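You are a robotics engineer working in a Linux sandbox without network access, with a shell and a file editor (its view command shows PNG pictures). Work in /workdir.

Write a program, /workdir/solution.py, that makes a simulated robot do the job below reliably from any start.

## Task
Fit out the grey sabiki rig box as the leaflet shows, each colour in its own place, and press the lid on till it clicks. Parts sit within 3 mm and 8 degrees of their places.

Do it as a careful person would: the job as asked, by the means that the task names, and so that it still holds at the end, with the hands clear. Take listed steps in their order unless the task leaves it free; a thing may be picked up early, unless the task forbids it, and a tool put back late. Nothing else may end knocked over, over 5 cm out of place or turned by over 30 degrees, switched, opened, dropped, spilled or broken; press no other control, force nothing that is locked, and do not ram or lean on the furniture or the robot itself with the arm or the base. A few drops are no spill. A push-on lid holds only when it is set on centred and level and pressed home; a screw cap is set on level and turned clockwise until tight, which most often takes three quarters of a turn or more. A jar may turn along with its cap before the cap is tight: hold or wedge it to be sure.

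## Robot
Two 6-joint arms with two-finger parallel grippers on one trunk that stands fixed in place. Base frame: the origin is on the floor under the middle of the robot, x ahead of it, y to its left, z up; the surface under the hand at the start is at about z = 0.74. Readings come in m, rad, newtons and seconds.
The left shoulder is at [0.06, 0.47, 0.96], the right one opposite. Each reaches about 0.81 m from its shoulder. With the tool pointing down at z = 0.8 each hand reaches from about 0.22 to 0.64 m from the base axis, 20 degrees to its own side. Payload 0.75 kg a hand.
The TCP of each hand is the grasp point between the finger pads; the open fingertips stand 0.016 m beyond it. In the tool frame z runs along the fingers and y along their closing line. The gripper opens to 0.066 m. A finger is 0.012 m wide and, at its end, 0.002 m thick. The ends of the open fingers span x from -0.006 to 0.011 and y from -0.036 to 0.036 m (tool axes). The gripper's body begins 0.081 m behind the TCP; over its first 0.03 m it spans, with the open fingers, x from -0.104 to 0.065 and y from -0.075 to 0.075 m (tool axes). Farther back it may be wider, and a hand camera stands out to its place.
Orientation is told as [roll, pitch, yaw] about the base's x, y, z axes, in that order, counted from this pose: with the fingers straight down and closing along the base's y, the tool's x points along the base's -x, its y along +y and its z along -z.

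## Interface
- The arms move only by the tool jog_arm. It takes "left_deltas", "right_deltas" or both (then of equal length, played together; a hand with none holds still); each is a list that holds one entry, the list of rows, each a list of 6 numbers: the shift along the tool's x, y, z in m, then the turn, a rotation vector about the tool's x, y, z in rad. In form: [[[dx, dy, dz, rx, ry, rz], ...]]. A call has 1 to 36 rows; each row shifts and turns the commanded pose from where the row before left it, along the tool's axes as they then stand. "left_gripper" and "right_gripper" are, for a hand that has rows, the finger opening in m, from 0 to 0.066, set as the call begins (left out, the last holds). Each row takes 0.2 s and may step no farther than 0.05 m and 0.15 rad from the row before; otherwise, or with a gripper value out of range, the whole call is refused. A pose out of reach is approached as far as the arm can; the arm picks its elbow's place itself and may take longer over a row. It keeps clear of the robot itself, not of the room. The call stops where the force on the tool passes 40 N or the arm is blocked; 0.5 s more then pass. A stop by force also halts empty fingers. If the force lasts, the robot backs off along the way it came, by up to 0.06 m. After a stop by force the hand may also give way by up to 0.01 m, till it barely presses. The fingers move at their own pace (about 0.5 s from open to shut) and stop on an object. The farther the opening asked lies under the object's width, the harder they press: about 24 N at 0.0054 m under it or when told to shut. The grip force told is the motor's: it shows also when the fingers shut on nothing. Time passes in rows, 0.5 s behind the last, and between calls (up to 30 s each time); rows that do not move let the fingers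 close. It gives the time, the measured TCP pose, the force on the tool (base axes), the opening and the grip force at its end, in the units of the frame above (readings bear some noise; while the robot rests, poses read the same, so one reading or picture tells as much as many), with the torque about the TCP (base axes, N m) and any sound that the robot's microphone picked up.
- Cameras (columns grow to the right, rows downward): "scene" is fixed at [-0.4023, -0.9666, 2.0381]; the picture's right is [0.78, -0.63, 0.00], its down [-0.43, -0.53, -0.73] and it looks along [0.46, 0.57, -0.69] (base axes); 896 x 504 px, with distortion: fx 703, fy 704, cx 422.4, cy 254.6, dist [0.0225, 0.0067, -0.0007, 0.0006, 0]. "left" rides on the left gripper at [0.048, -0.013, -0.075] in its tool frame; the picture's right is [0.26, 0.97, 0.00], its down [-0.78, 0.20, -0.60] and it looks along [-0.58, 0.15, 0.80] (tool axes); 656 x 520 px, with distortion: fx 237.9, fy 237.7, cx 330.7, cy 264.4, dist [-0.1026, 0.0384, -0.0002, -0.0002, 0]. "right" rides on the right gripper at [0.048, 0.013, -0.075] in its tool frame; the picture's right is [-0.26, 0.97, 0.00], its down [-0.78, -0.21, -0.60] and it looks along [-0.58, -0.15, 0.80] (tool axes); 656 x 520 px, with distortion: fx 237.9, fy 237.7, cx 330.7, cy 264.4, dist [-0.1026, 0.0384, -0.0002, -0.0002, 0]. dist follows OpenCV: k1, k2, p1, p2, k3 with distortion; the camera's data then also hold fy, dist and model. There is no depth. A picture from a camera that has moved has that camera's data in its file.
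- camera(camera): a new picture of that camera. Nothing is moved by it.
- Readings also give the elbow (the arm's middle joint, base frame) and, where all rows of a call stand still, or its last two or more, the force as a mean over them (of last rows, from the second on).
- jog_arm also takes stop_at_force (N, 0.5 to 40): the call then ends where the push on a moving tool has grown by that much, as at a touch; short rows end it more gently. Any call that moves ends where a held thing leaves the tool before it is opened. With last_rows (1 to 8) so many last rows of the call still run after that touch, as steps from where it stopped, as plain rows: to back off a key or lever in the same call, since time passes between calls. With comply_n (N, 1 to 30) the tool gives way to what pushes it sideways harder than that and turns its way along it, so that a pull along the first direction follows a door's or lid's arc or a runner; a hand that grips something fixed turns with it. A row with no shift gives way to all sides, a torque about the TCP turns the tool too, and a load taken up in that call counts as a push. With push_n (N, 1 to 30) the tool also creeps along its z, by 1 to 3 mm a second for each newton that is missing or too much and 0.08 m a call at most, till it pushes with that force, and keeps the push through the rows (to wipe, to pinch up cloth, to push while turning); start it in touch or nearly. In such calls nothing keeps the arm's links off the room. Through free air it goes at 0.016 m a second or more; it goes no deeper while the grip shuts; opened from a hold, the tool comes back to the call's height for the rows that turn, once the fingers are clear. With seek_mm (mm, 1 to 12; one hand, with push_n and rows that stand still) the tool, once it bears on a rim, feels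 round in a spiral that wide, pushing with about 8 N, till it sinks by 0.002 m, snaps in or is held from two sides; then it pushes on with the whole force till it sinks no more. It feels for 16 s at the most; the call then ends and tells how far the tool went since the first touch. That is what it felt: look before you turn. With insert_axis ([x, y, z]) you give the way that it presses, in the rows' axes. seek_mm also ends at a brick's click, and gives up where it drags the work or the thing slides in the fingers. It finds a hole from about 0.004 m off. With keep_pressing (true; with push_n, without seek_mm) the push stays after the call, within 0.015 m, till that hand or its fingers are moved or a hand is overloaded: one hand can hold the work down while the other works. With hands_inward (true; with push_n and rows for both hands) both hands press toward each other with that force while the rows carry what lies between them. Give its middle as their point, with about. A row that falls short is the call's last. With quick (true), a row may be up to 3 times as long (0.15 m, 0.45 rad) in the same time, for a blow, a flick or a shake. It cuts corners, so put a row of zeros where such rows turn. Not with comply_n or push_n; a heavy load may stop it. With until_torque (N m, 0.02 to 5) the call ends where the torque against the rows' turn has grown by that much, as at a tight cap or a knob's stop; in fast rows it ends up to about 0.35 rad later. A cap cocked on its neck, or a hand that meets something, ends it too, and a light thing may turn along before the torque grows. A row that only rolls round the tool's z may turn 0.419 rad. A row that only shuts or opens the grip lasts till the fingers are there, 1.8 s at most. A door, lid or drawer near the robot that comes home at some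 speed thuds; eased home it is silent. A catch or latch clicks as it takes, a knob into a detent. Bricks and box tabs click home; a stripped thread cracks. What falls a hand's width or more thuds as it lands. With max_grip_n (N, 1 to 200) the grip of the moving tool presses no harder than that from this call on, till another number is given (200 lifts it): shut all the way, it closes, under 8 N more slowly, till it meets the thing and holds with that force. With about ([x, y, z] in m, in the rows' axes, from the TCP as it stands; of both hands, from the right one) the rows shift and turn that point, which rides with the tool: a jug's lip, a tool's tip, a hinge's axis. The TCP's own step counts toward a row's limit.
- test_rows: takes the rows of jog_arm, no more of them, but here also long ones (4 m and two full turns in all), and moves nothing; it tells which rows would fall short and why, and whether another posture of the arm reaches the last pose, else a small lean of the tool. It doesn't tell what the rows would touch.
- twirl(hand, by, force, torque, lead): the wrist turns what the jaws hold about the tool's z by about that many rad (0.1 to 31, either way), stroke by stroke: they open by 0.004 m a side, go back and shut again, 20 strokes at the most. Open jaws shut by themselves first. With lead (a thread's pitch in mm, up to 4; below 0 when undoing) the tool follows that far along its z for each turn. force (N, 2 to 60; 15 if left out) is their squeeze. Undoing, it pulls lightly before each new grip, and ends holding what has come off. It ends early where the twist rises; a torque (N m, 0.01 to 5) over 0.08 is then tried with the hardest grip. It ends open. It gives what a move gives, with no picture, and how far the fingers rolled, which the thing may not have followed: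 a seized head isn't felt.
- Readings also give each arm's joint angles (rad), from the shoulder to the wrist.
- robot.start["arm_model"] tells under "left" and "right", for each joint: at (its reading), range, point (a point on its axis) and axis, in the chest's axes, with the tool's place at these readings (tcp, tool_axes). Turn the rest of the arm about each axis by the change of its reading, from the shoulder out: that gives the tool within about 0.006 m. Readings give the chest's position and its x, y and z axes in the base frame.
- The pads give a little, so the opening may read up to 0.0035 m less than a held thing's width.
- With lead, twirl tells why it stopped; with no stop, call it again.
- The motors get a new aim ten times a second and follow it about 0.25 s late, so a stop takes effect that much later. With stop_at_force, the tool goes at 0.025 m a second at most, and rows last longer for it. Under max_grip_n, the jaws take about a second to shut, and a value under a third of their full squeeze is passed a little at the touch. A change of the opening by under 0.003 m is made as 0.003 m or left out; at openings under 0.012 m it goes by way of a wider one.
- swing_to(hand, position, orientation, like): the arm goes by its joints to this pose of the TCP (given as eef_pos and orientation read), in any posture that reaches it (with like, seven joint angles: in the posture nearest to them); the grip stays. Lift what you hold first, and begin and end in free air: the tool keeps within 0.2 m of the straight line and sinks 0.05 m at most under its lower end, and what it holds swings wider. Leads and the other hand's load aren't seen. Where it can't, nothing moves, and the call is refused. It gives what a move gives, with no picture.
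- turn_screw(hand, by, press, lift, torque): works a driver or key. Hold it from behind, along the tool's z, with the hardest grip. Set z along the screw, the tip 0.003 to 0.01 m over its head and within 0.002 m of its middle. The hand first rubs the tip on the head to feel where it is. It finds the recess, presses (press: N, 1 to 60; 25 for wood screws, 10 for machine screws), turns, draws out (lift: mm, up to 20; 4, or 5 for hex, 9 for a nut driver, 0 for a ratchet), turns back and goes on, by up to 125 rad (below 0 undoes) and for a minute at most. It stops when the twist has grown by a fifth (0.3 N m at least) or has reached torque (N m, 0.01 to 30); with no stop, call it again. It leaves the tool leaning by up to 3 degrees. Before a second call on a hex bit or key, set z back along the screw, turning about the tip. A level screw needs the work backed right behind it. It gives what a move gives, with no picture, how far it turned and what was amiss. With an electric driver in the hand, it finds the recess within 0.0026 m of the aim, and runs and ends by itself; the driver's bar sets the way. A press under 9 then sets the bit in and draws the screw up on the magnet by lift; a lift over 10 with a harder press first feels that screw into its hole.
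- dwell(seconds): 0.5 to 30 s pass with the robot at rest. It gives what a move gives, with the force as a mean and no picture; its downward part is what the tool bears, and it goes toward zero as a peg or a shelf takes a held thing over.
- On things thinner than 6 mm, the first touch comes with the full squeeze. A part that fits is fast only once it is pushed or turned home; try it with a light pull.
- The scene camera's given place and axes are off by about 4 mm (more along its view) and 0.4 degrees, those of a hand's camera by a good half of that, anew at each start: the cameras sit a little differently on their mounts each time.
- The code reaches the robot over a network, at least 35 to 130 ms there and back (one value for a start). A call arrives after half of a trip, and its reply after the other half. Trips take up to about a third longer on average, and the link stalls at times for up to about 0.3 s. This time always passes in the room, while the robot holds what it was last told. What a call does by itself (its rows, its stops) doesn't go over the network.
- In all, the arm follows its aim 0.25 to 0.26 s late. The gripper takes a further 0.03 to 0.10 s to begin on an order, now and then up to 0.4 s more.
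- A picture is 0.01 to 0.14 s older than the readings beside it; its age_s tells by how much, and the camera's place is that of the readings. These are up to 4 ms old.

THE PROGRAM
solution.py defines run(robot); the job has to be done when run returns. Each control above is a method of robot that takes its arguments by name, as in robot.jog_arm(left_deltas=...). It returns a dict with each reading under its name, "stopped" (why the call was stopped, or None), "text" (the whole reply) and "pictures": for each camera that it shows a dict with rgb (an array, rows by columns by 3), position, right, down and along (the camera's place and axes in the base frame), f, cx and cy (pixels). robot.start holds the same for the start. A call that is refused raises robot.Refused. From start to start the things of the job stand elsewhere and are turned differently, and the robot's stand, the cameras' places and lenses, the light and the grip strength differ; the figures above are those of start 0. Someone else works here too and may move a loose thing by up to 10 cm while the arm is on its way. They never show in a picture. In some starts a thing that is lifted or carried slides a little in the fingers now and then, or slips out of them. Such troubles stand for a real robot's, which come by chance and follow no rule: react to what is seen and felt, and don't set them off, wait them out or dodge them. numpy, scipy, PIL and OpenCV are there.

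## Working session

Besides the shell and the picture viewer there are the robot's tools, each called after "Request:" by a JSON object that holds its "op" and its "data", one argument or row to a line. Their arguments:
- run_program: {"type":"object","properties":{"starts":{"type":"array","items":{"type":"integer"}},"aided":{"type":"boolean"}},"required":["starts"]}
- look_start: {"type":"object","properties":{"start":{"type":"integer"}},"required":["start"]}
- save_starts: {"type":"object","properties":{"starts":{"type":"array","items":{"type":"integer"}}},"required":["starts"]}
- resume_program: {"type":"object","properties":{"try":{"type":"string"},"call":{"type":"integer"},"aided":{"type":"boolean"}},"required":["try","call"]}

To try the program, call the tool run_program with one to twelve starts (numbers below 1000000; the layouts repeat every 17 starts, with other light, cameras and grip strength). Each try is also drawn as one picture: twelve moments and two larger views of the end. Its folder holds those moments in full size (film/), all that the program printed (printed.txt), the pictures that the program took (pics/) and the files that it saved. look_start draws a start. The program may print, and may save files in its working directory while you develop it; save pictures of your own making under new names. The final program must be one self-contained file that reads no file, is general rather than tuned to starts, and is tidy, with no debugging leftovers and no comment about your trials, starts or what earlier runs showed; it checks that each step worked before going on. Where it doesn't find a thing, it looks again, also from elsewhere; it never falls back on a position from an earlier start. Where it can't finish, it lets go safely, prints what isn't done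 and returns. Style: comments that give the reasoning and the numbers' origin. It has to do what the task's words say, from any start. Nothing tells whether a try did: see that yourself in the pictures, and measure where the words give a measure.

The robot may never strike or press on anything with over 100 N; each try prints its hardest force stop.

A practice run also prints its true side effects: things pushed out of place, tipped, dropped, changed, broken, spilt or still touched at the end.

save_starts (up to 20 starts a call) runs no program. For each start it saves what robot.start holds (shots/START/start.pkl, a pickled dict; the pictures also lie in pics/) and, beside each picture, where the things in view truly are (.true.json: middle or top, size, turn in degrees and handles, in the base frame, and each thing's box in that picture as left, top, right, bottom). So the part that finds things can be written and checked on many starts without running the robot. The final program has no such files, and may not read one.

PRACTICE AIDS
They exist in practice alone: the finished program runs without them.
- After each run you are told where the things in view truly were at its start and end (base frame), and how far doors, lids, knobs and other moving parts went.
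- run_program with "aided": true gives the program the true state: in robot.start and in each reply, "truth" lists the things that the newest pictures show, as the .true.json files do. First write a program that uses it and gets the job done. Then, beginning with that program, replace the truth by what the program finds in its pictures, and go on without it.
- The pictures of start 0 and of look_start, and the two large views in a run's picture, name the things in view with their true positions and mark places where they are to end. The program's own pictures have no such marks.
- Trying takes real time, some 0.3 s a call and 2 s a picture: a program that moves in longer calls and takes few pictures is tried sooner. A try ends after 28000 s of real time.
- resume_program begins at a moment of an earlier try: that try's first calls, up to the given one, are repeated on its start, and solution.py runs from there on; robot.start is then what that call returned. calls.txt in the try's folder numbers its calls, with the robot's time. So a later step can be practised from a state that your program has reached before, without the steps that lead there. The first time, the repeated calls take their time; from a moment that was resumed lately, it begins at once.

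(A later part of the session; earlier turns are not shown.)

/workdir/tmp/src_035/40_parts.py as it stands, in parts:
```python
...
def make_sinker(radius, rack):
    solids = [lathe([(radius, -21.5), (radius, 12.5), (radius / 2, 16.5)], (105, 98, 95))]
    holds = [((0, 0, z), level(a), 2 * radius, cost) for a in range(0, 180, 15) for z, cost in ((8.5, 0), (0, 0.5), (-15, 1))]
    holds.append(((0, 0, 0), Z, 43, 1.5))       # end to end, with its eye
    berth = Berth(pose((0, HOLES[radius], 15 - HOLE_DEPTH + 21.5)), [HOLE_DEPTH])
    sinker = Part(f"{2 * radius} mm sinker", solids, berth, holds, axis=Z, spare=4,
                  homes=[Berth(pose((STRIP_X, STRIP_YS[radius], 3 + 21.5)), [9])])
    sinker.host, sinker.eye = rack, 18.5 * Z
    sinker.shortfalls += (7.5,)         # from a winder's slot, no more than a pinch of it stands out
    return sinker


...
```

```bash
cd /workdir && for d in runs/042_*; do echo == $d; grep -h "CASE\|RESULT\|SETBACK\|REACH\|Trace\|PRINT" $d/log.txt | cut -c13-150 | sed 's/  */ /g; s/ mm sinker//'; done
```

```text
== runs/042_start0
CASE 16 [20. 1. 12.] -90.0 90
REACH [-4. 0. 17.] 18.438615157892347 lean 10 [-1.2 -0.1 3.1] [20. 1. 12.] -90.0 90
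REACH [33 0 5] 0 lean 15 [2.8 1.5 6.1] [18. 0. 12.] -91.0 90
REACH [-16. 0. 17.] 18.438615157892347 lean 5 [-0.8 1.4 2.7] [15. 0. 12.] -90.0 90
REACH [33 0 5] 0 lean 15 [2.3 0.4 6.2] [17. 0. 17.] -156.0 118
REACH [-16. 0. 17.] 18.438615157892347 lean 5 [0.4 0.2 2.9] [ 7. 0. 15.] -141.0 104
RESULT 16 True [-32. 27. 34.] -103.0 0
CASE 14 [ 7. 60. 14.] -141.0 104
REACH [-16. 60. 17.] 16.433788263155805 lean 10 [1.3 0.8 2.4] [ 8. 60. 14.] -141.0 103
PRINT 14: it slipped out of the fingers
REACH [-16. 60. 17.] 16.433788263155805 lean 10 [ 0.9 -0.4 1.4] [10. 61. 13.] -109.0 103
REACH [33 60 5] 0 lean 20 [ 0.4 -2. 2.1] [12. 60. 13.] -103.0 102
REACH [-16. 60. 17.] 16.433788263155805 lean 10 [ 0.4 -0.3 1.9] [ 5. 61. 14.] -107.0 105
RESULT 14 True [-32. 48. 34.] -83.0 0
== runs/042_start1
CASE 16 [ 6. 0. 19.] 80.0 85
REACH [-16. 0. 17.] 18.438615157892347 lean 0 [-0.3 -0.1 3.3] [ 6. 0. 18.] 90.0 90
RESULT 16 True [-33. 27. 34.] 51.0 0
CASE 12 [ 8. 62. 13.] -139.0 103
PRINT 12: the fingers have no room around it
REACH [-16. 60. 17.] 14.42896136841926 lean 0 [0.5 0.8 2.7] [ 8. 62. 13.] -139.0 103
REACH [33 60 5] 0 lean 0 [ 0.3 -0.4 6. ] [11. 61. 12.] -109.0 102
REACH [-16. 60. 17.] 14.42896136841926 lean 0 [ 0. -0.3 3.2] [ 5. 61. 13.] -104.0 105
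REACH [33 60 5] 0 lean 0 [-1.4 0.3 1.6] [11. 60. 14.] -95.0 111
REACH [-16. 60. 17.] 14.42896136841926 lean 0 [-1.3 -0.8 3.3] [ 6. 60. 13.] -94.0 105
REACH [33 60 5] 0 lean 0 [-3.5 0.1 0.6] [ 7. 61. 13.] -92.0 104
REACH [-16. 60. 17.] 14.42896136841926 lean 0 [ 0.4 -1.2 3.5] [ 5. 62. 13.] -91.0 105
PRINT 12: it stays in a winder's slot
REACH [-16. 60. 17.] 14.42896136841926 lean 0 [-0.5 -0.1 2.8] [ 8. 61. 13.] -87.0 103
REACH [33 60 5] 0 lean 0 [-1.7 0.1 0.9] [11. 60. 15.] -85.0 117
REACH [-16. 60. 17.] 14.42896136841926 lean 0 [ 1.4 -0.2 3.3] [ 5. 60. 13.] -88.0 105
REACH [33 60 5] 0 lean 0 [-1.9 -1.2 0.7] [ 8. 58. 13.] -100.0 104
REACH [-16. 60. 17.] 14.42896136841926 lean 0 [0.6 0.3 3. ] [ 5. 60. 13.] -97.0 105
REACH [33 60 5] 0 lean 0 [ 0.1 -0.2 5.2] [ 7. 61. 13.] -91.0 104
REACH [-16. 60. 17.] 14.42896136841926 lean 0 [ 0.9 -0.7 3.4] [ 6. 62. 13.] -84.0 104
PRINT 12: it stays in a winder's slot
REACH [-14. 60. 17.] 14.42896136841926 lean 0 [-0.6 -1.6 2.6] [ 9. 62. 12.] -69.0 102
REACH [33 60 5] 0 lean 0 [ 1.2 -2.1 8.7] [12. 61. 12.] -58.0 101
REACH [-16. 60. 17.] 14.42896136841926 lean 0 [ 1.1 -0.1 3.2] [11. 61. 12.] -57.0 101
REACH [33 60 5] 0 lean 0 [ 1.2 -1.8 8.6] [13. 61. 12.] -46.0 101
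REACH [-16. 60. 17.] 14.42896136841926 lean 0 [0.7 0.4 2.5] [10. 61. 12.] -44.0 102
REACH [33 60 5] 0 lean 0 [ 0.4 -1.4 5.6] [14. 60. 13.] -40.0 108
REACH [-16. 60. 17.] 14.42896136841926 lean 0 [0.6 0.2 2.3] [ 5. 62. 13.] -37.0 105
PRINT 12: it stays in a winder's slot
REACH [-16. 60. 17.] 14.42896136841926 lean 0 [0.4 0.8 3.1] [ 8. 62. 12.] 42.0 103
REACH [33 60 5] 0 lean 0 [-0. 0. 6.2] [10. 62. 13.] 34.0 106
REACH [-16. 60. 17.] 14.42896136841926 lean 0 [1.3 0.5 3.4] [ 5. 62. 13.] 37.0 105
REACH [33 60 5] 0 lean 0 [-2.2 -0.3 1. ] [ 7. 58. 13.] -64.0 104
REACH [-16. 60. 17.] 14.42896136841926 lean 0 [-0.3 -0.4 3.2] [ 5. 59. 13.] -70.0 104
REACH [33 60 5] 0 lean 0 [ 1.1 -1.7 8.6] [ 8. 59. 13.] -70.0 103
REACH [-16. 60. 17.] 14.42896136841926 lean 0 [0.6 0.4 2.2] [ 4. 60. 13.] -72.0 105
PRINT 12: it stays in a winder's slot
RESULT 12 False [ 6. 62. 13.] -70.0 104
== runs/042_start11
CASE 16 [ 8. 30. 15.] 140.0 104
REACH [-16. 30. 17.] 18.438615157892347 lean 0 [ 1.7 -0.3 2.7] [ 8. 30. 15.] 140.0 104
RESULT 16 True [-32. 28. 34.] -79.0 0
CASE 10 [ 8. 60. 12.] 108.0 103
REACH [-16. 60. 17.] 10.524134473682718 lean 0 [ 0.1 0.4 -0.2] [ 8. 60. 12.] 108.0 103
RESULT 10 True [-30. 93. 34.] -102.0 0
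== runs/042_start15
CASE 16 [14. 30. 20.] 0.0 84
REACH [-13. 30. 17.] 18.438615157892347 lean 5 [0.5 0.4 3.3] [15. 31. 19.] -22.0 88
RESULT 16 True [-32. 27. 34.] -101.0 0
CASE 14 [18. 62. 11.] -89.0 90
REACH [-6. 60. 17.] 16.433788263155805 lean 0 [-0. 0.3 2.6] [18. 62. 11.] -89.0 90
REACH [33 60 5] 0 lean 10 [1.7 3. 2.9] [15. 62. 11.] 90.0 90
REACH [-16. 60. 17.] 16.433788263155805 lean 0 [0.4 0.2 3. ] [15. 62. 11.] 89.0 90
REACH [33 60 5] 0 lean 10 [2.9 0.8 6.1] [17. 63. 15.] 150.0 112
REACH [-16. 60. 17.] 16.433788263155805 lean 0 [ 0.2 -0.4 3.1] [ 7. 63. 14.] 141.0 103
REACH [33 60 5] 0 lean 10 [0. 1.1 0.7] [ 8. 62. 13.] 138.0 103
REACH [-16. 60. 17.] 16.433788263155805 lean 0 [0.2 0. 3.1] [ 6. 62. 14.] 142.0 104
PRINT 14: it stays in a winder's slot
REACH [-16. 60. 17.] 16.433788263155805 lean 0 [0.5 0.8 2.4] [ 9. 62. 13.] 110.0 103
REACH [33 60 5] 0 lean 10 [-0.2 -1.2 1.2] [15. 61. 17.] 99.0 124
REACH [-16. 60. 17.] 16.433788263155805 lean 0 [ 0.8 -0.2 2.4] [ 5. 62. 14.] 92.0 105
RESULT 14 True [-33. 51. 34.] 69.0 0
== runs/042_start3
CASE 16 [ 7. 30. 15.] -140.0 104
REACH [-16. 30. 17.] 18.438615157892347 lean 5 [ 0. -0.3 2.4] [ 7. 30. 15.] -140.0 104
RESULT 16 True [-33. 27. 34.] -28.0 0
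CASE 14 [ 9. 60. 13.] 139.0 103
REACH [-16. 60. 17.] 16.433788263155805 lean 0 [1.4 0. 3. ] [ 9. 60. 13.] 139.0 103
PRINT 14: it slipped out of the fingers
REACH [-16. 60. 17.] 16.433788263155805 lean 0 [-1.4 -0.8 3. ] [12. 60. 13.] 105.0 102
REACH [33 60 5] 0 lean 10 [-0.5 1.5 0.2] [12. 59. 13.] 103.0 102
REACH [-16. 60. 17.] 16.433788263155805 lean 0 [ 1.1 -0.1 3.8] [ 8. 60. 14.] 106.0 103
REACH [33 60 5] 0 lean 10 [0.5 1.2 0.1] [ 9. 60. 13.] 104.0 103
REACH [-16. 60. 17.] 16.433788263155805 lean 0 [ 0.4 -0.3 3. ] [ 5. 60. 14.] 109.0 105
RESULT 14 True [-32. 47. 34.] -24.0 0
== runs/042_start5
CASE 16 [ 5. 30. 20.] -66.0 82
REACH [-16. 30. 17.] 18.438615157892347 lean 5 [-1. 0.5 2.9] [ 6. 31. 18.] -90.0 90
PRINT 16: it slipped out of the fingers
RESULT 16 True [-31. 25. 34.] 7.0 0
CASE 10 [19. 60. 9.] -90.0 90
REACH [-4. 60. 17.] 10.524134473682718 lean 0 [ 0.7 -0.5 1.3] [19. 60. 9.] -90.0 90
REACH [33 60 5] 0 lean 10 [1.3 0.7 2.7] [18. 61. 17.] 95.0 95
REACH [-16. 60. 17.] 10.524134473682718 lean 0 [0.4 0.1 0.9] [16. 61. 16.] 91.0 90
REACH [33 60 5] 0 lean 10 [ 2.7 -0.1 7.4] [16. 66. 16.] 91.0 90
REACH [-16. 60. 17.] 10.524134473682718 lean 0 [1.3 0.8 1.7] [14. 67. 16.] 91.0 90
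REACH [33 60 5] 0 lean 10 [1.5 1.4 1.1] [15. 73. 16.] 82.0 90
REACH [-16. 60. 17.] 10.524134473682718 lean 0 [ 1. -0.3 1. ] [ 2. 82. 21.] 93.0 93
PRINT 10: it stays in a winder's slot
PRINT 10: the pose is out of reach
PRINT 10: a finger came down on something
PRINT 10: a finger came down on something
PRINT 10: it is never where it was last seen
RESULT 10 False [271. 401. -9.] -107.0 90
== runs/042_start7
CASE 16 [17. 30. 20.] 83.0 84
REACH [-7. 30. 17.] 18.438615157892347 lean 10 [-1.2 0.5 3.7] [17. 31. 18.] 90.0 90
RESULT 16 True [-33. 25. 34.] 33.0 0
CASE 12 [ 7. 60. 13.] 111.0 104
REACH [-16. 60. 17.] 14.42896136841926 lean 0 [-0.8 -1.2 2.8] [ 7. 60. 13.] 111.0 104
REACH [33 60 5] 0 lean 10 [-0.6 -0.4 -0.5] [10. 61. 12.] -129.0 102
REACH [-16. 60. 17.] 14.42896136841926 lean 0 [-0. -1.6 2.9] [ 4. 61. 13.] -109.0 105
REACH [33 60 5] 0 lean 10 [-1.4 -0.7 -1. ] [ 8. 61. 13.] -98.0 103
REACH [-16. 60. 17.] 14.42896136841926 lean 0 [-0.8 -0.6 3.3] [ 4. 62. 13.] -95.0 105
REACH [33 60 5] 0 lean 10 [-0.9 -0.1 -0.6] [ 7. 59. 13.] -103.0 104
REACH [-16. 60. 17.] 14.42896136841926 lean 0 [-1.2 1.3 3. ] [ 7. 60. 13.] -112.0 104
PRINT 12: it stays in a winder's slot
REACH [-14. 60. 17.] 14.42896136841926 lean 0 [-0.7 -1.1 4.3] [10. 59. 12.] 168.0 102
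REACH [33 60 5] 0 lean 10 [-0.4 -1.4 0.5] [13. 62. 12.] -130.0 102
REACH [-16. 60. 17.] 14.42896136841926 lean 0 [-0.7 -1.1 2.9] [ 4. 61. 13.] -105.0 105
REACH [33 60 5] 0 lean 10 [-1.6 0. -0.9] [ 7. 61. 13.] -100.0 104
REACH [-16. 60. 17.] 14.42896136841926 lean 0 [ 0.1 -0.4 3. ] [ 4. 62. 13.] -97.0 105
REACH [33 60 5] 0 lean 10 [ 0.4 -0.9 0.5] [ 7. 62. 13.] -92.0 103
REACH [-16. 60. 17.] 14.42896136841926 lean 0 [ 0.1 -0.2 2.9] [ 4. 62. 13.] -90.0 105
PRINT 12: it stays in a winder's slot
REACH [-16. 60. 17.] 14.42896136841926 lean 0 [-1.3 -1.7 2.9] [ 6. 59. 13.] -98.0 104
REACH [33 60 5] 0 lean 10 [ 0.4 -0.6 0.2] [ 8. 59. 12.] -96.0 103
REACH [-16. 60. 17.] 14.42896136841926 lean 0 [-0.5 -0.7 3.5] [ 6. 60. 13.] -98.0 104
REACH [33 60 5] 0 lean 10 [-0.1 -0.6 1.5] [ 8. 59. 13.] -101.0 103
REACH [-16. 60. 17.] 14.42896136841926 lean 0 [0.7 0.2 2.8] [ 5. 60. 13.] -99.0 104
REACH [33 60 5] 0 lean 10 [-0.2 -0.5 0.5] [ 8. 60. 12.] -107.0 103
REACH [-16. 60. 17.] 14.42896136841926 lean 0 [-0.1 0.4 3.1] [ 6. 59. 13.] -140.0 104
PRINT 12: it stays in a winder's slot
REACH [-16. 60. 17.] 14.42896136841926 lean 0 [0.5 0.9 3.2] [ 9. 63. 12.] -100.0 102
REACH [33 60 5] 0 lean 10 [-2.6 -1.6 0.2] [11. 61. 13.] -94.0 108
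REACH [-16. 60. 17.] 14.42896136841926 lean 0 [0.5 0.5 3.8] [10. 62. 12.] -91.0 102
REACH [33 60 5] 0 lean 10 [ 0.2 -0.8 2.3] [13. 61. 12.] -97.0 101
REACH [-16. 60. 17.] 14.42896136841926 lean 0 [1.5 0.1 3.8] [ 7. 60. 13.] -137.0 103
REACH [33 60 5] 0 lean 10 [-0.1 0. -0.2] [ 8. 61. 13.] -137.0 103
REACH [-16. 60. 17.] 14.42896136841926 lean 0 [ 0.2 -0.5 3.4] [ 5. 61. 13.] -139.0 104
PRINT 12: it stays in a winder's slot
REACH [-15. 60. 17.] 14.42896136841926 lean 0 [-1.3 -1.2 2.8] [ 7. 61. 13.] -136.0 103
REACH [33 60 5] 0 lean 10 [-1.1 1.5 -0.7] [ 8. 61. 12.] -90.0 103
REACH [-16. 60. 17.] 14.42896136841926 lean 0 [ 0.3 -0.7 3.7] [ 5. 61. 13.] -92.0 104
REACH [33 60 5] 0 lean 10 [-1.5 -0.2 -0.6] [ 8. 62. 12.] -94.0 103
REACH [-16. 60. 17.] 14.42896136841926 lean 0 [0.9 0.2 3. ] [ 4. 61. 13.] -93.0 105
REACH [33 60 5] 0 lean 10 [-0.3 0.2 -0.9] [ 7. 62. 13.] -98.0 103
REACH [-16. 60. 17.] 14.42896136841926 lean 0 [0.2 1.1 2.6] [ 4. 62. 13.] -96.0 105
PRINT 12: it stays in a winder's slot
RESULT 12 False [ 7. 63. 13.] -98.0 103
== runs/042_start9
CASE 14 [ 9. 60. 13.] 108.0 103
REACH [-16. 60. 17.] 16.433788263155805 lean 0 [2.9 0. 2.8] [ 9. 60. 13.] 108.0 103
REACH [33 60 5] 0 lean 10 [0.8 1.2 0.3] [11. 60. 13.] 104.0 102
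REACH [-16. 60. 17.] 16.433788263155805 lean 0 [ 0.8 -1.1 3.6] [ 5. 60. 14.] 109.0 105
PRINT 14: it is never where it was last seen
RESULT 14 True [-32. 47. 34.] -2.0 0
```

```bash
cd /workdir; wc -l src/*.py; cat src/85_work.py
```

```text
   202 src/10_geom.py
   275 src/20_vision.py
    62 src/30_kit.py
   290 src/40_parts.py
   320 src/50_arm.py
   237 src/60_plan.py
   299 src/70_find.py
   304 src/80_bench.py
   468 src/85_work.py
  2457 total
# ------------------------------------------------------------------ taking

def in_place(part):
    if part.pose is None or part.host is not None and part.host.pose is None:
        return False
    return np.less(part.error(part.pose, part.place), part.tolerance).all()


def clear_of(terrain, tool, opening, height):
    """The tool's pose raised till the fingers stand this high over all that is near them."""
    return raised(tool, max(height - terrain.room(tool[None], finger_points(opening, 0), 5)[0], 0))


def poking_pose(bench, point, *but):
    """The arm and the tool's pose that set the shut fingertips on a point, leaning no more than the reach asks."""
    tools = products(spins(Z, 24), np.array([turn(lean * DEG * Y) for lean in range(-50, 51, 5)])) @ pose(axes=TOOL_DOWN)
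    lower_edge = np.where(tools[:, 2, :1] > 0, (-1.2, 0, 15.7), (8.8, 0, 15.7))
    tools[:, :3, 3] = point - np.einsum("nij,nj->ni", tools[:, :3, :3], lower_edge)
    costs = np.array([rate(arm, bench.terrain(*but), pose(8 * Z) @ tools, 0)[0] + 0.15 * (arm is not bench.working)
                      for arm in bench.arms])
    if not np.isfinite(costs.min()):
        raise Setback("it is out of reach")
    side, number = np.unravel_index(costs.argmin(), costs.shape)
    return bench.arms[side], tools[number]


def dislodge(bench, part):
    """Rake the top of a part that cannot be gripped with the shut fingertips, another way each time."""
    points, terrain = carry(part.pose, part.shape.points), bench.terrain(part)
    top = points[points[:, 2] > points[:, 2].max() - 10]
    righting = unit(-part.pose[:3, 2] * [1, 1, 0] - 0.1 * X)
    ways = [rotation(angle * DEG * Z) @ righting for angle in (0, 180, 90, -90, 45, -45, 135, -135)]
    # First come the ways in which it neither meets something nor falls off an edge, and the one that would right it.
    ways.sort(key=lambda way: abs(terrain.room(pose(25 * way)[None], points, 1)[0]) > 3)
    try:
        for way in np.roll(ways, -count_near(part.mirages, part.pose), 0):
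            start, end = (top.mean(0) + far * way for far in (((top - top.mean(0)) @ way).min() - 14, 16))
            start[2] = end[2] = max(top[:, 2].min(), terrain.under(np.linspace(start, end, 20), 10).max() + 4)
            if start[2] < top[:, 2].max() - 3:
                arm, tool = poking_pose(bench, start, part)
                bench.travel(arm, raised(tool, 25), 0)
                bench.check(arm, arm.land(tool, then=line(tool, pose(end - start) @ tool, 2.5), stop_at_force=25))
                bench.check(arm, arm.shift(raised(arm.tool, 35)))
                return
    finally:
        part.lose(mirage=True)


def slot_under(part):
    """The y of the winder's slot that a sinker lies along, or None."""
    x, y, z = part.pose[:3, 3]
    lies_along = part.eye is not None and abs(part.pose[0, 2]) > 0.9 and -5 < x < 30 and z < 24
    return next((slot_y for slot_y in SLOT_YS if lies_along and abs(y - slot_y) < 6), None)


def reach_in(bench, corner, opening, wall=0):
    """Lower the fingertips' front corner to a point, with the hand closing along y and as upright as the reach lets it.

    Behind a wall that stands so many mm over the point, the corner keeps back by the slope of the fingers' edge.
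    Returns the arm and the pose that the tool was sent to.
    """
    for lean, arm in itertools.product(range(0, 45, 5), sorted(bench.arms, key=lambda arm: arm is not bench.working)):
        axes = rotation(-lean * DEG * Y) @ TOOL_DOWN
        tool = pose(corner + wall * np.tan((11 + lean) * DEG) * X - axes @ (8.8, 0, 15.7), axes)
        if rate(arm, bench.terrain(), raised(tool, 25)[None], 0)[0][0] < 2.5:
            bench.travel(arm, raised(tool, 26), opening)
            bench.look(arm)
            bench.check(arm, arm.land(raised(tool, 18), then=line(raised(tool, 18), tool, 2)))
            return arm, tool
    raise Setback("it is out of reach")


def fish_out(bench, sinker):
    """Get a sinker out of a winder's slot, whose ribs hide its sides, and lay it on the board.

    Its tail can be pinched when it lies up on the rail. Pressing on the eye tips the tail up, and dragging the eye
    forward then brings the tail there: from 33 mm behind the box's middle, the eye has 13 mm to go.
    """
    slot_y, width, tail_x = slot_under(sinker), 2 * sinker.half[0], sinker.pose[0, 3] - sinker.half[2]
    opening = width + (2.4 if width > 12 else 0.5)      # the fingertips rest on the ribs, or go in beside a thin one
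    for attempt in range(4):
        if attempt:
            arm, tool = reach_in(bench, (33, slot_y, FLOOR_Z + 1), 0)
            arm.follow(line(tool, pose(-13 * X) @ tool, 1.5), sinking=True, stop_at_force=12)       # more slides the board
            bench.check(arm, arm.shift(raised(arm.tool, 30), pace=3))
        # The rack's rear face is at -16.6 and its top 15 mm over the ribs, on which the tips press lightly.
        arm, tool = reach_in(bench, (-15.8 if attempt else max(-15.8, tail_x - 3), slot_y, 17), opening, wall=15)
        arm.set_fingers(0, max_grip_n=sinker.squeeze)
        if abs(arm.gap - width) < 3:
            lying = pose(carry(arm.tool, TIPS).mean(0) + (14, 0, -5), rotation(103 * DEG * Y))
            arm.load = Load(sinker, inverse(arm.tool) @ lying, width, arm.gap)
            return put_aside(bench, arm)
        arm.set_fingers(opening + 5)
        bench.check(arm, arm.shift(raised(tool, 25)))
    sinker.lose()
    raise Setback("it stays in a winder's slot")


def look_for(bench, part, view=None):
    if not bench.find(part, view):
        raise Setback("it is nowhere to be seen")
    if in_place(part) and not part.snaps:
        raise Setback("it is in its place after all")


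def approach(bench, part):
    """Bring open fingers above a grip on the part. Returns the route, the arm and the grip's number."""
    choice, vouched = None, False
    for _ in range(6):
        if part.pose is None:
            look_for(bench, part)
        if slot_under(part) is not None:
            fish_out(bench, part)
            continue
        route = Route(part, bench.arms, bench.terrain(part))
        choice = route.pick(bench.working, choice)
        if choice is None:
            dislodge(bench, part)
            raise Setback("the fingers have no room around it")
        arm, grip = choice
        for height in (28, 5):
            planned = part.pose
            goal = planned @ part.grips[grip]
            part.tried = arm, goal
            opening = rate(arm, route.terrain, goal[None], part.widths[grip], route.short)[1][0]
            if not opening:
                break
            above = clear_of(bench.terrain(), goal, opening, height)
            if height > 10:
                bench.travel(arm, above, opening)
            else:
                bench.check(arm, arm.land(above, opening=opening))
            view = bench.look(arm)
            if not bench.see(view, part, (0, 1.5, 2, part.footing), (0, 6, 10, part.footing)) and not vouched:
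                # It has been moved, or it just hardly shows in the hand's shadow: views from around it tell which.
                look_for(bench, part, view)
                vouched = np.less(part.error(part.pose, planned), (2, 3)).all()
                break
            if part.ambiguous:
                bench.reconsider(view, part)
            read_label(view, part)
            part.pose = part.twin_nearest(part.pose, planned)       # so that the grip keeps its number
            distance, angle = part.error(part.pose, planned)
            if distance > height / 2 or angle > height:
                break
            # Wide open fingers need no second look from close by.
            if height < 10 or opening - part.widths[grip] > 9 and distance < 2 and angle < 3:
                return route, arm, grip
    raise Setback("it is never where it was last seen")


def take(bench, part):
    """Shut the fingers on the part and find out how it sits in them. Returns the route and the arm."""
    route, arm, grip = approach(bench, part)
    goal, width, opening = part.pose @ part.grips[grip], part.widths[grip], arm.gap
    above = clear_of(bench.terrain(), goal, opening, 5)
    # The fingertips may come to rest on something. But ribs between them have to be passed over as they shut.
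    wide, shut = (route.terrain.room(goal[None], finger_points(gap, gap), 0.9)[0] for gap in (opening, width))
    goal = raised(goal, np.clip(0.3 - shut if shut < wide - 1 else -3 - wide, 0, route.short))
    bench.check(arm, arm.land(above, then=line(above, goal, 3.5)))
    if arm.miss(goal, TIPS)[1] > 4.5 + route.short / 2:
        bench.check(arm, arm.shift(raised(above, 10)))
        part.ambiguous = True
        raise Setback("a finger came down on something")
    arm.set_fingers(0, max_grip_n=part.squeeze)
    gap = arm.gap
    if not max(width - 4.5, 0.6) < gap < width + 2.5:
        arm.set_fingers(opening)
        bench.check(arm, arm.shift(raised(above, 10)))
        part.lose(mirage=gap < 0.6)
        raise Setback(f"the fingers shut to {gap:.1f} mm on {width:.1f} mm")

    # Between sides that differ by 2 mm, as the carton's do, the opening decides better than any picture.
    for alike in part.look_alikes(part.pose):
        other = width + 2 * (np.abs(goal[:3, 1] @ alike[:3, :3]) - np.abs(goal[:3, 1] @ part.pose[:3, :3])) @ part.half
        if part.axis is None and abs(other - gap) < abs(width - gap) - 1:
            part.pose, width = alike, other
    planned = inverse(part.pose) @ goal

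    # The pads centre the part and square it up; along them it stays as the picture shows it.
    bench.see(bench.look(arm), part, (0, 1, 3, (max(part.footing[0], 1), part.footing[1])))
    slid = inverse(arm.tool) @ part.pose @ planned @ pose(PAD)
    in_plane = pose(slid[:3, 3] * [1, 0, 1], rotation(rotvec(slid) * Y))
    arm.load = Load(part, in_plane @ pose(-PAD) @ inverse(planned), width, gap)
    return route, arm


# ------------------------------------------------------------------ placing

# Where the camera says a part is lined up and yet it sits on a rim, these shifts (mm) are tried in turn.
GROPING = [step()] * 3 + [step(*(1.3 * level(angle))[:2]) for angle in (180, 90, 270, 0)]


class Slid(Exception):
    """The part has moved so far in the fingers that the plan has to be made anew."""


class Setting:
    """Sets the part that an arm holds into a berth."""

    # How much better a slip has to match: more than chance can gain, or less once the part has failed to go in.
    UNLIKELY, LIKELY = 0.17, 0.08
    ASTRAY = 4.5        # mm; more than any berth's play, so the part has caught on a rim and tips in the fingers
    HOST_PLAY = np.array([1.2, 2, 0.3, 0.5 * DEG, 0.5 * DEG, 1.2 * DEG])

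    def __init__(self, bench, arm, route, berth, final):
        self.bench, self.arm, self.route, self.berth = bench, arm, route, berth
        self.load, self.part, self.planned = arm.load, arm.load.part, arm.load.pose
        self.host = self.part.host if final else None
        self.final, self.spare = final, self.part.spare if final else route.short
        self.seat = inverse(self.host.pose) @ berth.pose if self.host else berth.pose

    @property
    def target(self):
        """The berth's pose; a round part keeps the spin that it has."""
        target = self.host.pose @ self.seat if self.host else self.seat
        return self.part.twin_nearest(target, self.arm.tool @ self.load.pose)

    def tool_at(self, offset):
        return nudged(self.target, offset) @ inverse(self.load.pose)

    def miss(self, offset):
        """How far the part's underside is from a step of the way: sideways, and in height."""
        corners = self.part.half * np.array(list(itertools.product((-1, 1), repeat=3)))
        underside = corners[np.argsort(corners @ self.target[2, :3])[:4]]
        return self.arm.miss(self.tool_at(offset), carry(self.load.pose, underside))

    def look(self, margin):
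        view = self.bench.look(self.arm)
        self.bench.see_load(self.arm, view, margin)
        if self.host:
            self.bench.see(view, self.host, (0, 0.5, 0.5, LEVEL))
            # The errors of many looks must not add up to much more than the host's play in its bay.
            off = difference(self.host.pose, self.host.place)
            self.host.pose = nudged(self.host.place, off.clip(-self.HOST_PLAY, self.HOST_PLAY))
        distance, angle = self.part.error(self.load.pose, self.planned)
        if distance > 6 or angle > 6:
            raise Slid

    def hover(self):
        """Arrive high enough that neither the arm's error nor a slip on the way makes the part touch."""
        tool = nudged(self.berth.pose, self.berth.way[0] + step(z=13)) @ inverse(self.load.pose)
        room = self.route.terrain.room(tool[None], self.arm.load_points(), 5)[0]
        self.bench.travel(self.arm, raised(tool, max(8 - room, 0)))
        self.look(self.UNLIKELY)

    def line_up(self, margin):
        """Rehearse the way down to just above the rim, so that the arm's sag there is known."""
        entry = self.berth.way[0]
        for _ in range(2):
            self.bench.check(self.arm, self.arm.land(self.tool_at(entry)))
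            self.look(margin)
            sideways, height = self.miss(entry)
            if sideways < 1.5 and abs(height) < 2:
                break

    def passes(self, offset):
        """Whether the part has got down to a step of the way, if need be after a light rub on what it met."""
        ceiling = self.berth.ceiling(offset[2]) - offset[2]
        sideways, height = self.miss(offset)
        if height > ceiling and sideways < self.ASTRAY and not self.bench.clicked(self.part):
            touching = offset + step(z=height - 2)
            ring = [self.tool_at(touching + step(*(1.6 * level(angle))[:2])) for angle in range(0, 405, 45)]
            down = line(self.tool_at(touching), self.tool_at(offset + step(z=-2.5)), 2)
            self.bench.check(self.arm, self.arm.follow(ring + down, sinking=True))
            sideways, height = self.miss(offset)
        return height <= ceiling and (sideways < self.ASTRAY or not self.berth.rims) or self.bench.clicked(self.part)

    def go_in(self, aside):
        arm = self.arm
        way = [offset + aside for offset in self.berth.way]
        tools = [self.tool_at(offset) for offset in way]
        for number in range(1, len(way)):
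            path = line(tools[number - 1], tools[number], 1.3 if way[number][2] > min(self.berth.rims, default=0) - 9 else 2.5)
            if self.berth.wag and way[number][2] > 5:
                path = line(tools[number - 1], tools[number], 0.7)
                wags = self.berth.wag * DEG * np.sin(np.arange(len(path))[::-1] * np.pi / 2)
                path = [tool @ turn(wag * Z) for tool, wag in zip(path, wags)]
            self.bench.check(arm, arm.land(tools[0], then=path) if number == 1 else arm.follow(path, sinking=True))
            if not self.passes(way[number]):
                self.bench.check(arm, arm.shift(tools[0], pace=4))
                return False
        return True

    def let_go(self):
        arm, part, bench = self.arm, self.part, self.bench
        opening = rate(arm, self.route.terrain, self.tool_at(step())[None], self.load.width, self.spare)[1][0]
        opening = max(opening, opening_for(self.load.width, 1.5))
        felt_high = self.miss(step())[1] > 2.5      # friction may stop it there, but so may a corner on the rail
        part.pose, part.footing = self.target, SLOTTED if self.berth.depth else LEVEL
        arm.set_fingers(opening)
        arm.load = None
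        bench.check(arm, arm.shift(clear_of(bench.terrain(), arm.tool, opening, 15), pace=4))
        if self.final and not bench.clicked(part):
            confirm(bench, part, bench.look(arm))
            if felt_high and in_place(part) and not part.snaps:
                review(bench, [part], bench.views_around(part.pose))

    def carry_out(self):
        """Returns whether the part went in."""
        self.hover()
        for number, aside in enumerate(GROPING):
            if number or self.berth.wag:
                self.line_up(self.LIKELY if number else self.UNLIKELY)
            if self.go_in(aside):
                self.let_go()
                return True
        return False


def inspect(bench, part, suspects=()):
    """Look at a part in its berth from three sides. It counts as there unless it is seen to be otherwise."""
    seat = part.pose
    found = bench.examine(part, Sighting(seat, SLOTTED), suspects)
    if found.edges < part.least_score + 0.05:
        if not bench.find(part):
            part.pose, part.footing = seat, SLOTTED
    elif part.error(found.pose, seat)[1] > 45 or found.footing == PERCHED and found.pose[2, 3] > seat[2, 3] - 1:
        part.pose, part.footing = found.pose, found.footing


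def confirm(bench, part, view):
    """See that a part sits where it was felt to go and not on a rim."""
    read_label(view, part)
    expected, others = part.pose, bench.around(part)
    guesses = [(0, 1, 1.5, SLOTTED)] + [(height, 1.5, 3, PERCHED) for height in (6, 12, 18)] + [(0, 5, 10, PERCHED)]
    seated, *perched = (fit_at_rest(view, part, raised(expected, height), others, *doubts) for height, *doubts in guesses)
    part.pose = seated.pose
    if not in_place(part) or seated.score < max(0.4, max(match.score for match in perched) - 0.08):
        part.pose = expected
        inspect(bench, part, [match.pose for match in perched])


def review(bench, parts, views):
    """See from several sides that parts sit all the way down, as one camera cannot. A closer look settles any doubt."""
    for part in parts:
        if views and in_place(part):
            others = bench.around(part)
            seated = fit_in_stereo(views, part, others, resting(part, 1, 2, SLOTTED))
            # With its front or rear edge on the 6 mm rail, a part of the front row is 3 mm high and tipped by 10 degrees.
            perched = max((fit_in_stereo(views, Body(part.shape, nudged(part.pose, step(z=3, about_y=tip))), others, spread(2, 6))
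                           for tip in (0, 10, -10)), key=lambda match: match.score)
            high = perched.score > seated.score + 0.15 and perched.pose[2, 3] > part.pose[2, 3] + 1.8
            if high or seated.count > 60 and seated.score < 0.43:
                inspect(bench, part, [perched.pose] + [raised(part.pose, height) for height in (5, 10)])


def put_aside(bench, arm):
    """Lay the load on the bare board just as it is held."""
    part, terrain = arm.load.part, bench.terrain()
    points = np.vstack([arm.load_points(), finger_points(opening_for(arm.load.width, 7), 0), BODY_POINTS])
    here = (arm.tool @ arm.load.pose)[:3, 3]
    tools = np.array([pose(spot_at - here + 100 * Z) @ arm.tool for spot_at, _ in terrain.free_spots()])
    tools[:, 2, 3] += 2 - terrain.room(tools, points, 5)
    tool = tools[(posture_cost(arm, tools).clip(0, 99) + tools[:, 2, 3] / 10).argmin()]
    bench.travel(arm, tool)
    arm.set_fingers(opening_for(arm.load.width, 7))
    part.pose, arm.load = arm.tool @ arm.load.pose, None
    bench.check(arm, arm.shift(raised(arm.tool, 50)))
    part.lose()


def empty_hands(bench):
    for arm in bench.arms:
        if arm.load:
            put_aside(bench, arm)


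def put(bench, arm, route):
    """Set the load in its place, or where it can be taken with a better grip."""
    for _ in range(5):
        choice = route.berth_for(arm)
        if choice is None:
            break
        try:
            if Setting(bench, arm, route, *choice).carry_out():
                return
            route.rule_out(choice[0])
        except Slid:
            continue
    raise Setback("it does not go in as it is held")


def fit(bench, part):
    """Bring a part to its place. Returns whether it is seen to be there."""
    setbacks = 0
    for _ in range(9):
        if in_place(part) or bench.clicked(part) or setbacks > 4:
            break
        lost_at = part.last
        try:
            empty_hands(bench)
            route, arm = take(bench, part)
            put(bench, arm, route)
        except (Setback, bench.robot.Refused) as setback:
            print(f"{part.name}: {setback}")
            part.grudges += [part.tried] if part.tried else []
            setbacks += 1 + (part.pose is None and part.last is lost_at)      # a vain search of the whole table counts double
    return in_place(part) or bench.clicked(part)


# ------------------------------------------------------------------ the job

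def press_home(bench, lid, y):
    """Press on the lid's handle, harder and harder till it clicks. Returns whether the lid is felt to be seated."""
    arm, touching = poking_pose(bench, carry(lid.place, (0, y, lid.half[2])))
    bench.travel(arm, raised(touching, 15), 0)
    bench.look(arm)
    bench.check(arm, arm.land(raised(touching, -2)))
    seated = True
    # The robot stops a push at 40 N, but only a moment later: the last step gets to about 45 N.
    for force in (10, 15, 20, 25, 30, 34, 37, 50):
        if bench.clicked(lid) or arm.bear_down(force):
            break
        # A seated lid's handle is felt up to 2 mm high; one with a side on the lip, 5 mm.
        sideways, height = arm.miss(touching, TIPS)
        seated = force > 10 or height < 3.5
        if sideways > 12 or not seated:
            break
    bench.check(arm, arm.shift(raised(touching, 25), pace=4))
    return seated


def do_job(bench):
    """Returns the names of what is not done."""
    bench.get_ready()
    bench.survey()
    *contents, lid = bench.parts
    for _ in range(4):
        for group in bench.steps[:-1]:
            if group[0].host and not bench.box_views:
                bench.picture_box()
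            # Within a step the order is free, and a part that is hemmed in may have room once the others are in.
            failed = [part for part in group if not fit(bench, part)]
            if not all(fit(bench, part) for part in failed):
                return [part.name for part in bench.parts if not in_place(part)]
        # A later part may have dragged an earlier one up.
        review(bench, contents, list(filter(None, (bench.look_at((-35, y), 125) for y in (75, 0, -75)))))
        if not all(map(in_place, contents)):
            continue
        for arm in bench.arms:
            arm.clicked = False
        if fit(bench, lid):
            # In the middle, and if need be toward each end.
            seated = all(bench.clicked(lid) or press_home(bench, lid, y) for y in (0, 25, -25))
            if bench.clicked(lid):
                return []
            if seated:      # it may hold without having been heard, and would then lift the box
                return ["the lid's click"]
            take(bench, lid)
        empty_hands(bench)      # off with the lid, for another look at what is under it
    return [part.name for part in bench.parts if not in_place(part)]


def run(robot):
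    bench = Bench(robot)
    try:
        undone = do_job(bench)
        print("Not done: " + ", ".join(undone) if undone else "The box is fitted out and shut.")
    except (Setback, robot.Refused) as setback:
        print(f"Not done: {setback}")
    for _ in range(3):
        try:
            empty_hands(bench)
            bench.park()
            return
        except (Setback, robot.Refused) as setback:
            print(f"The hands are not clear yet: {setback}")
```

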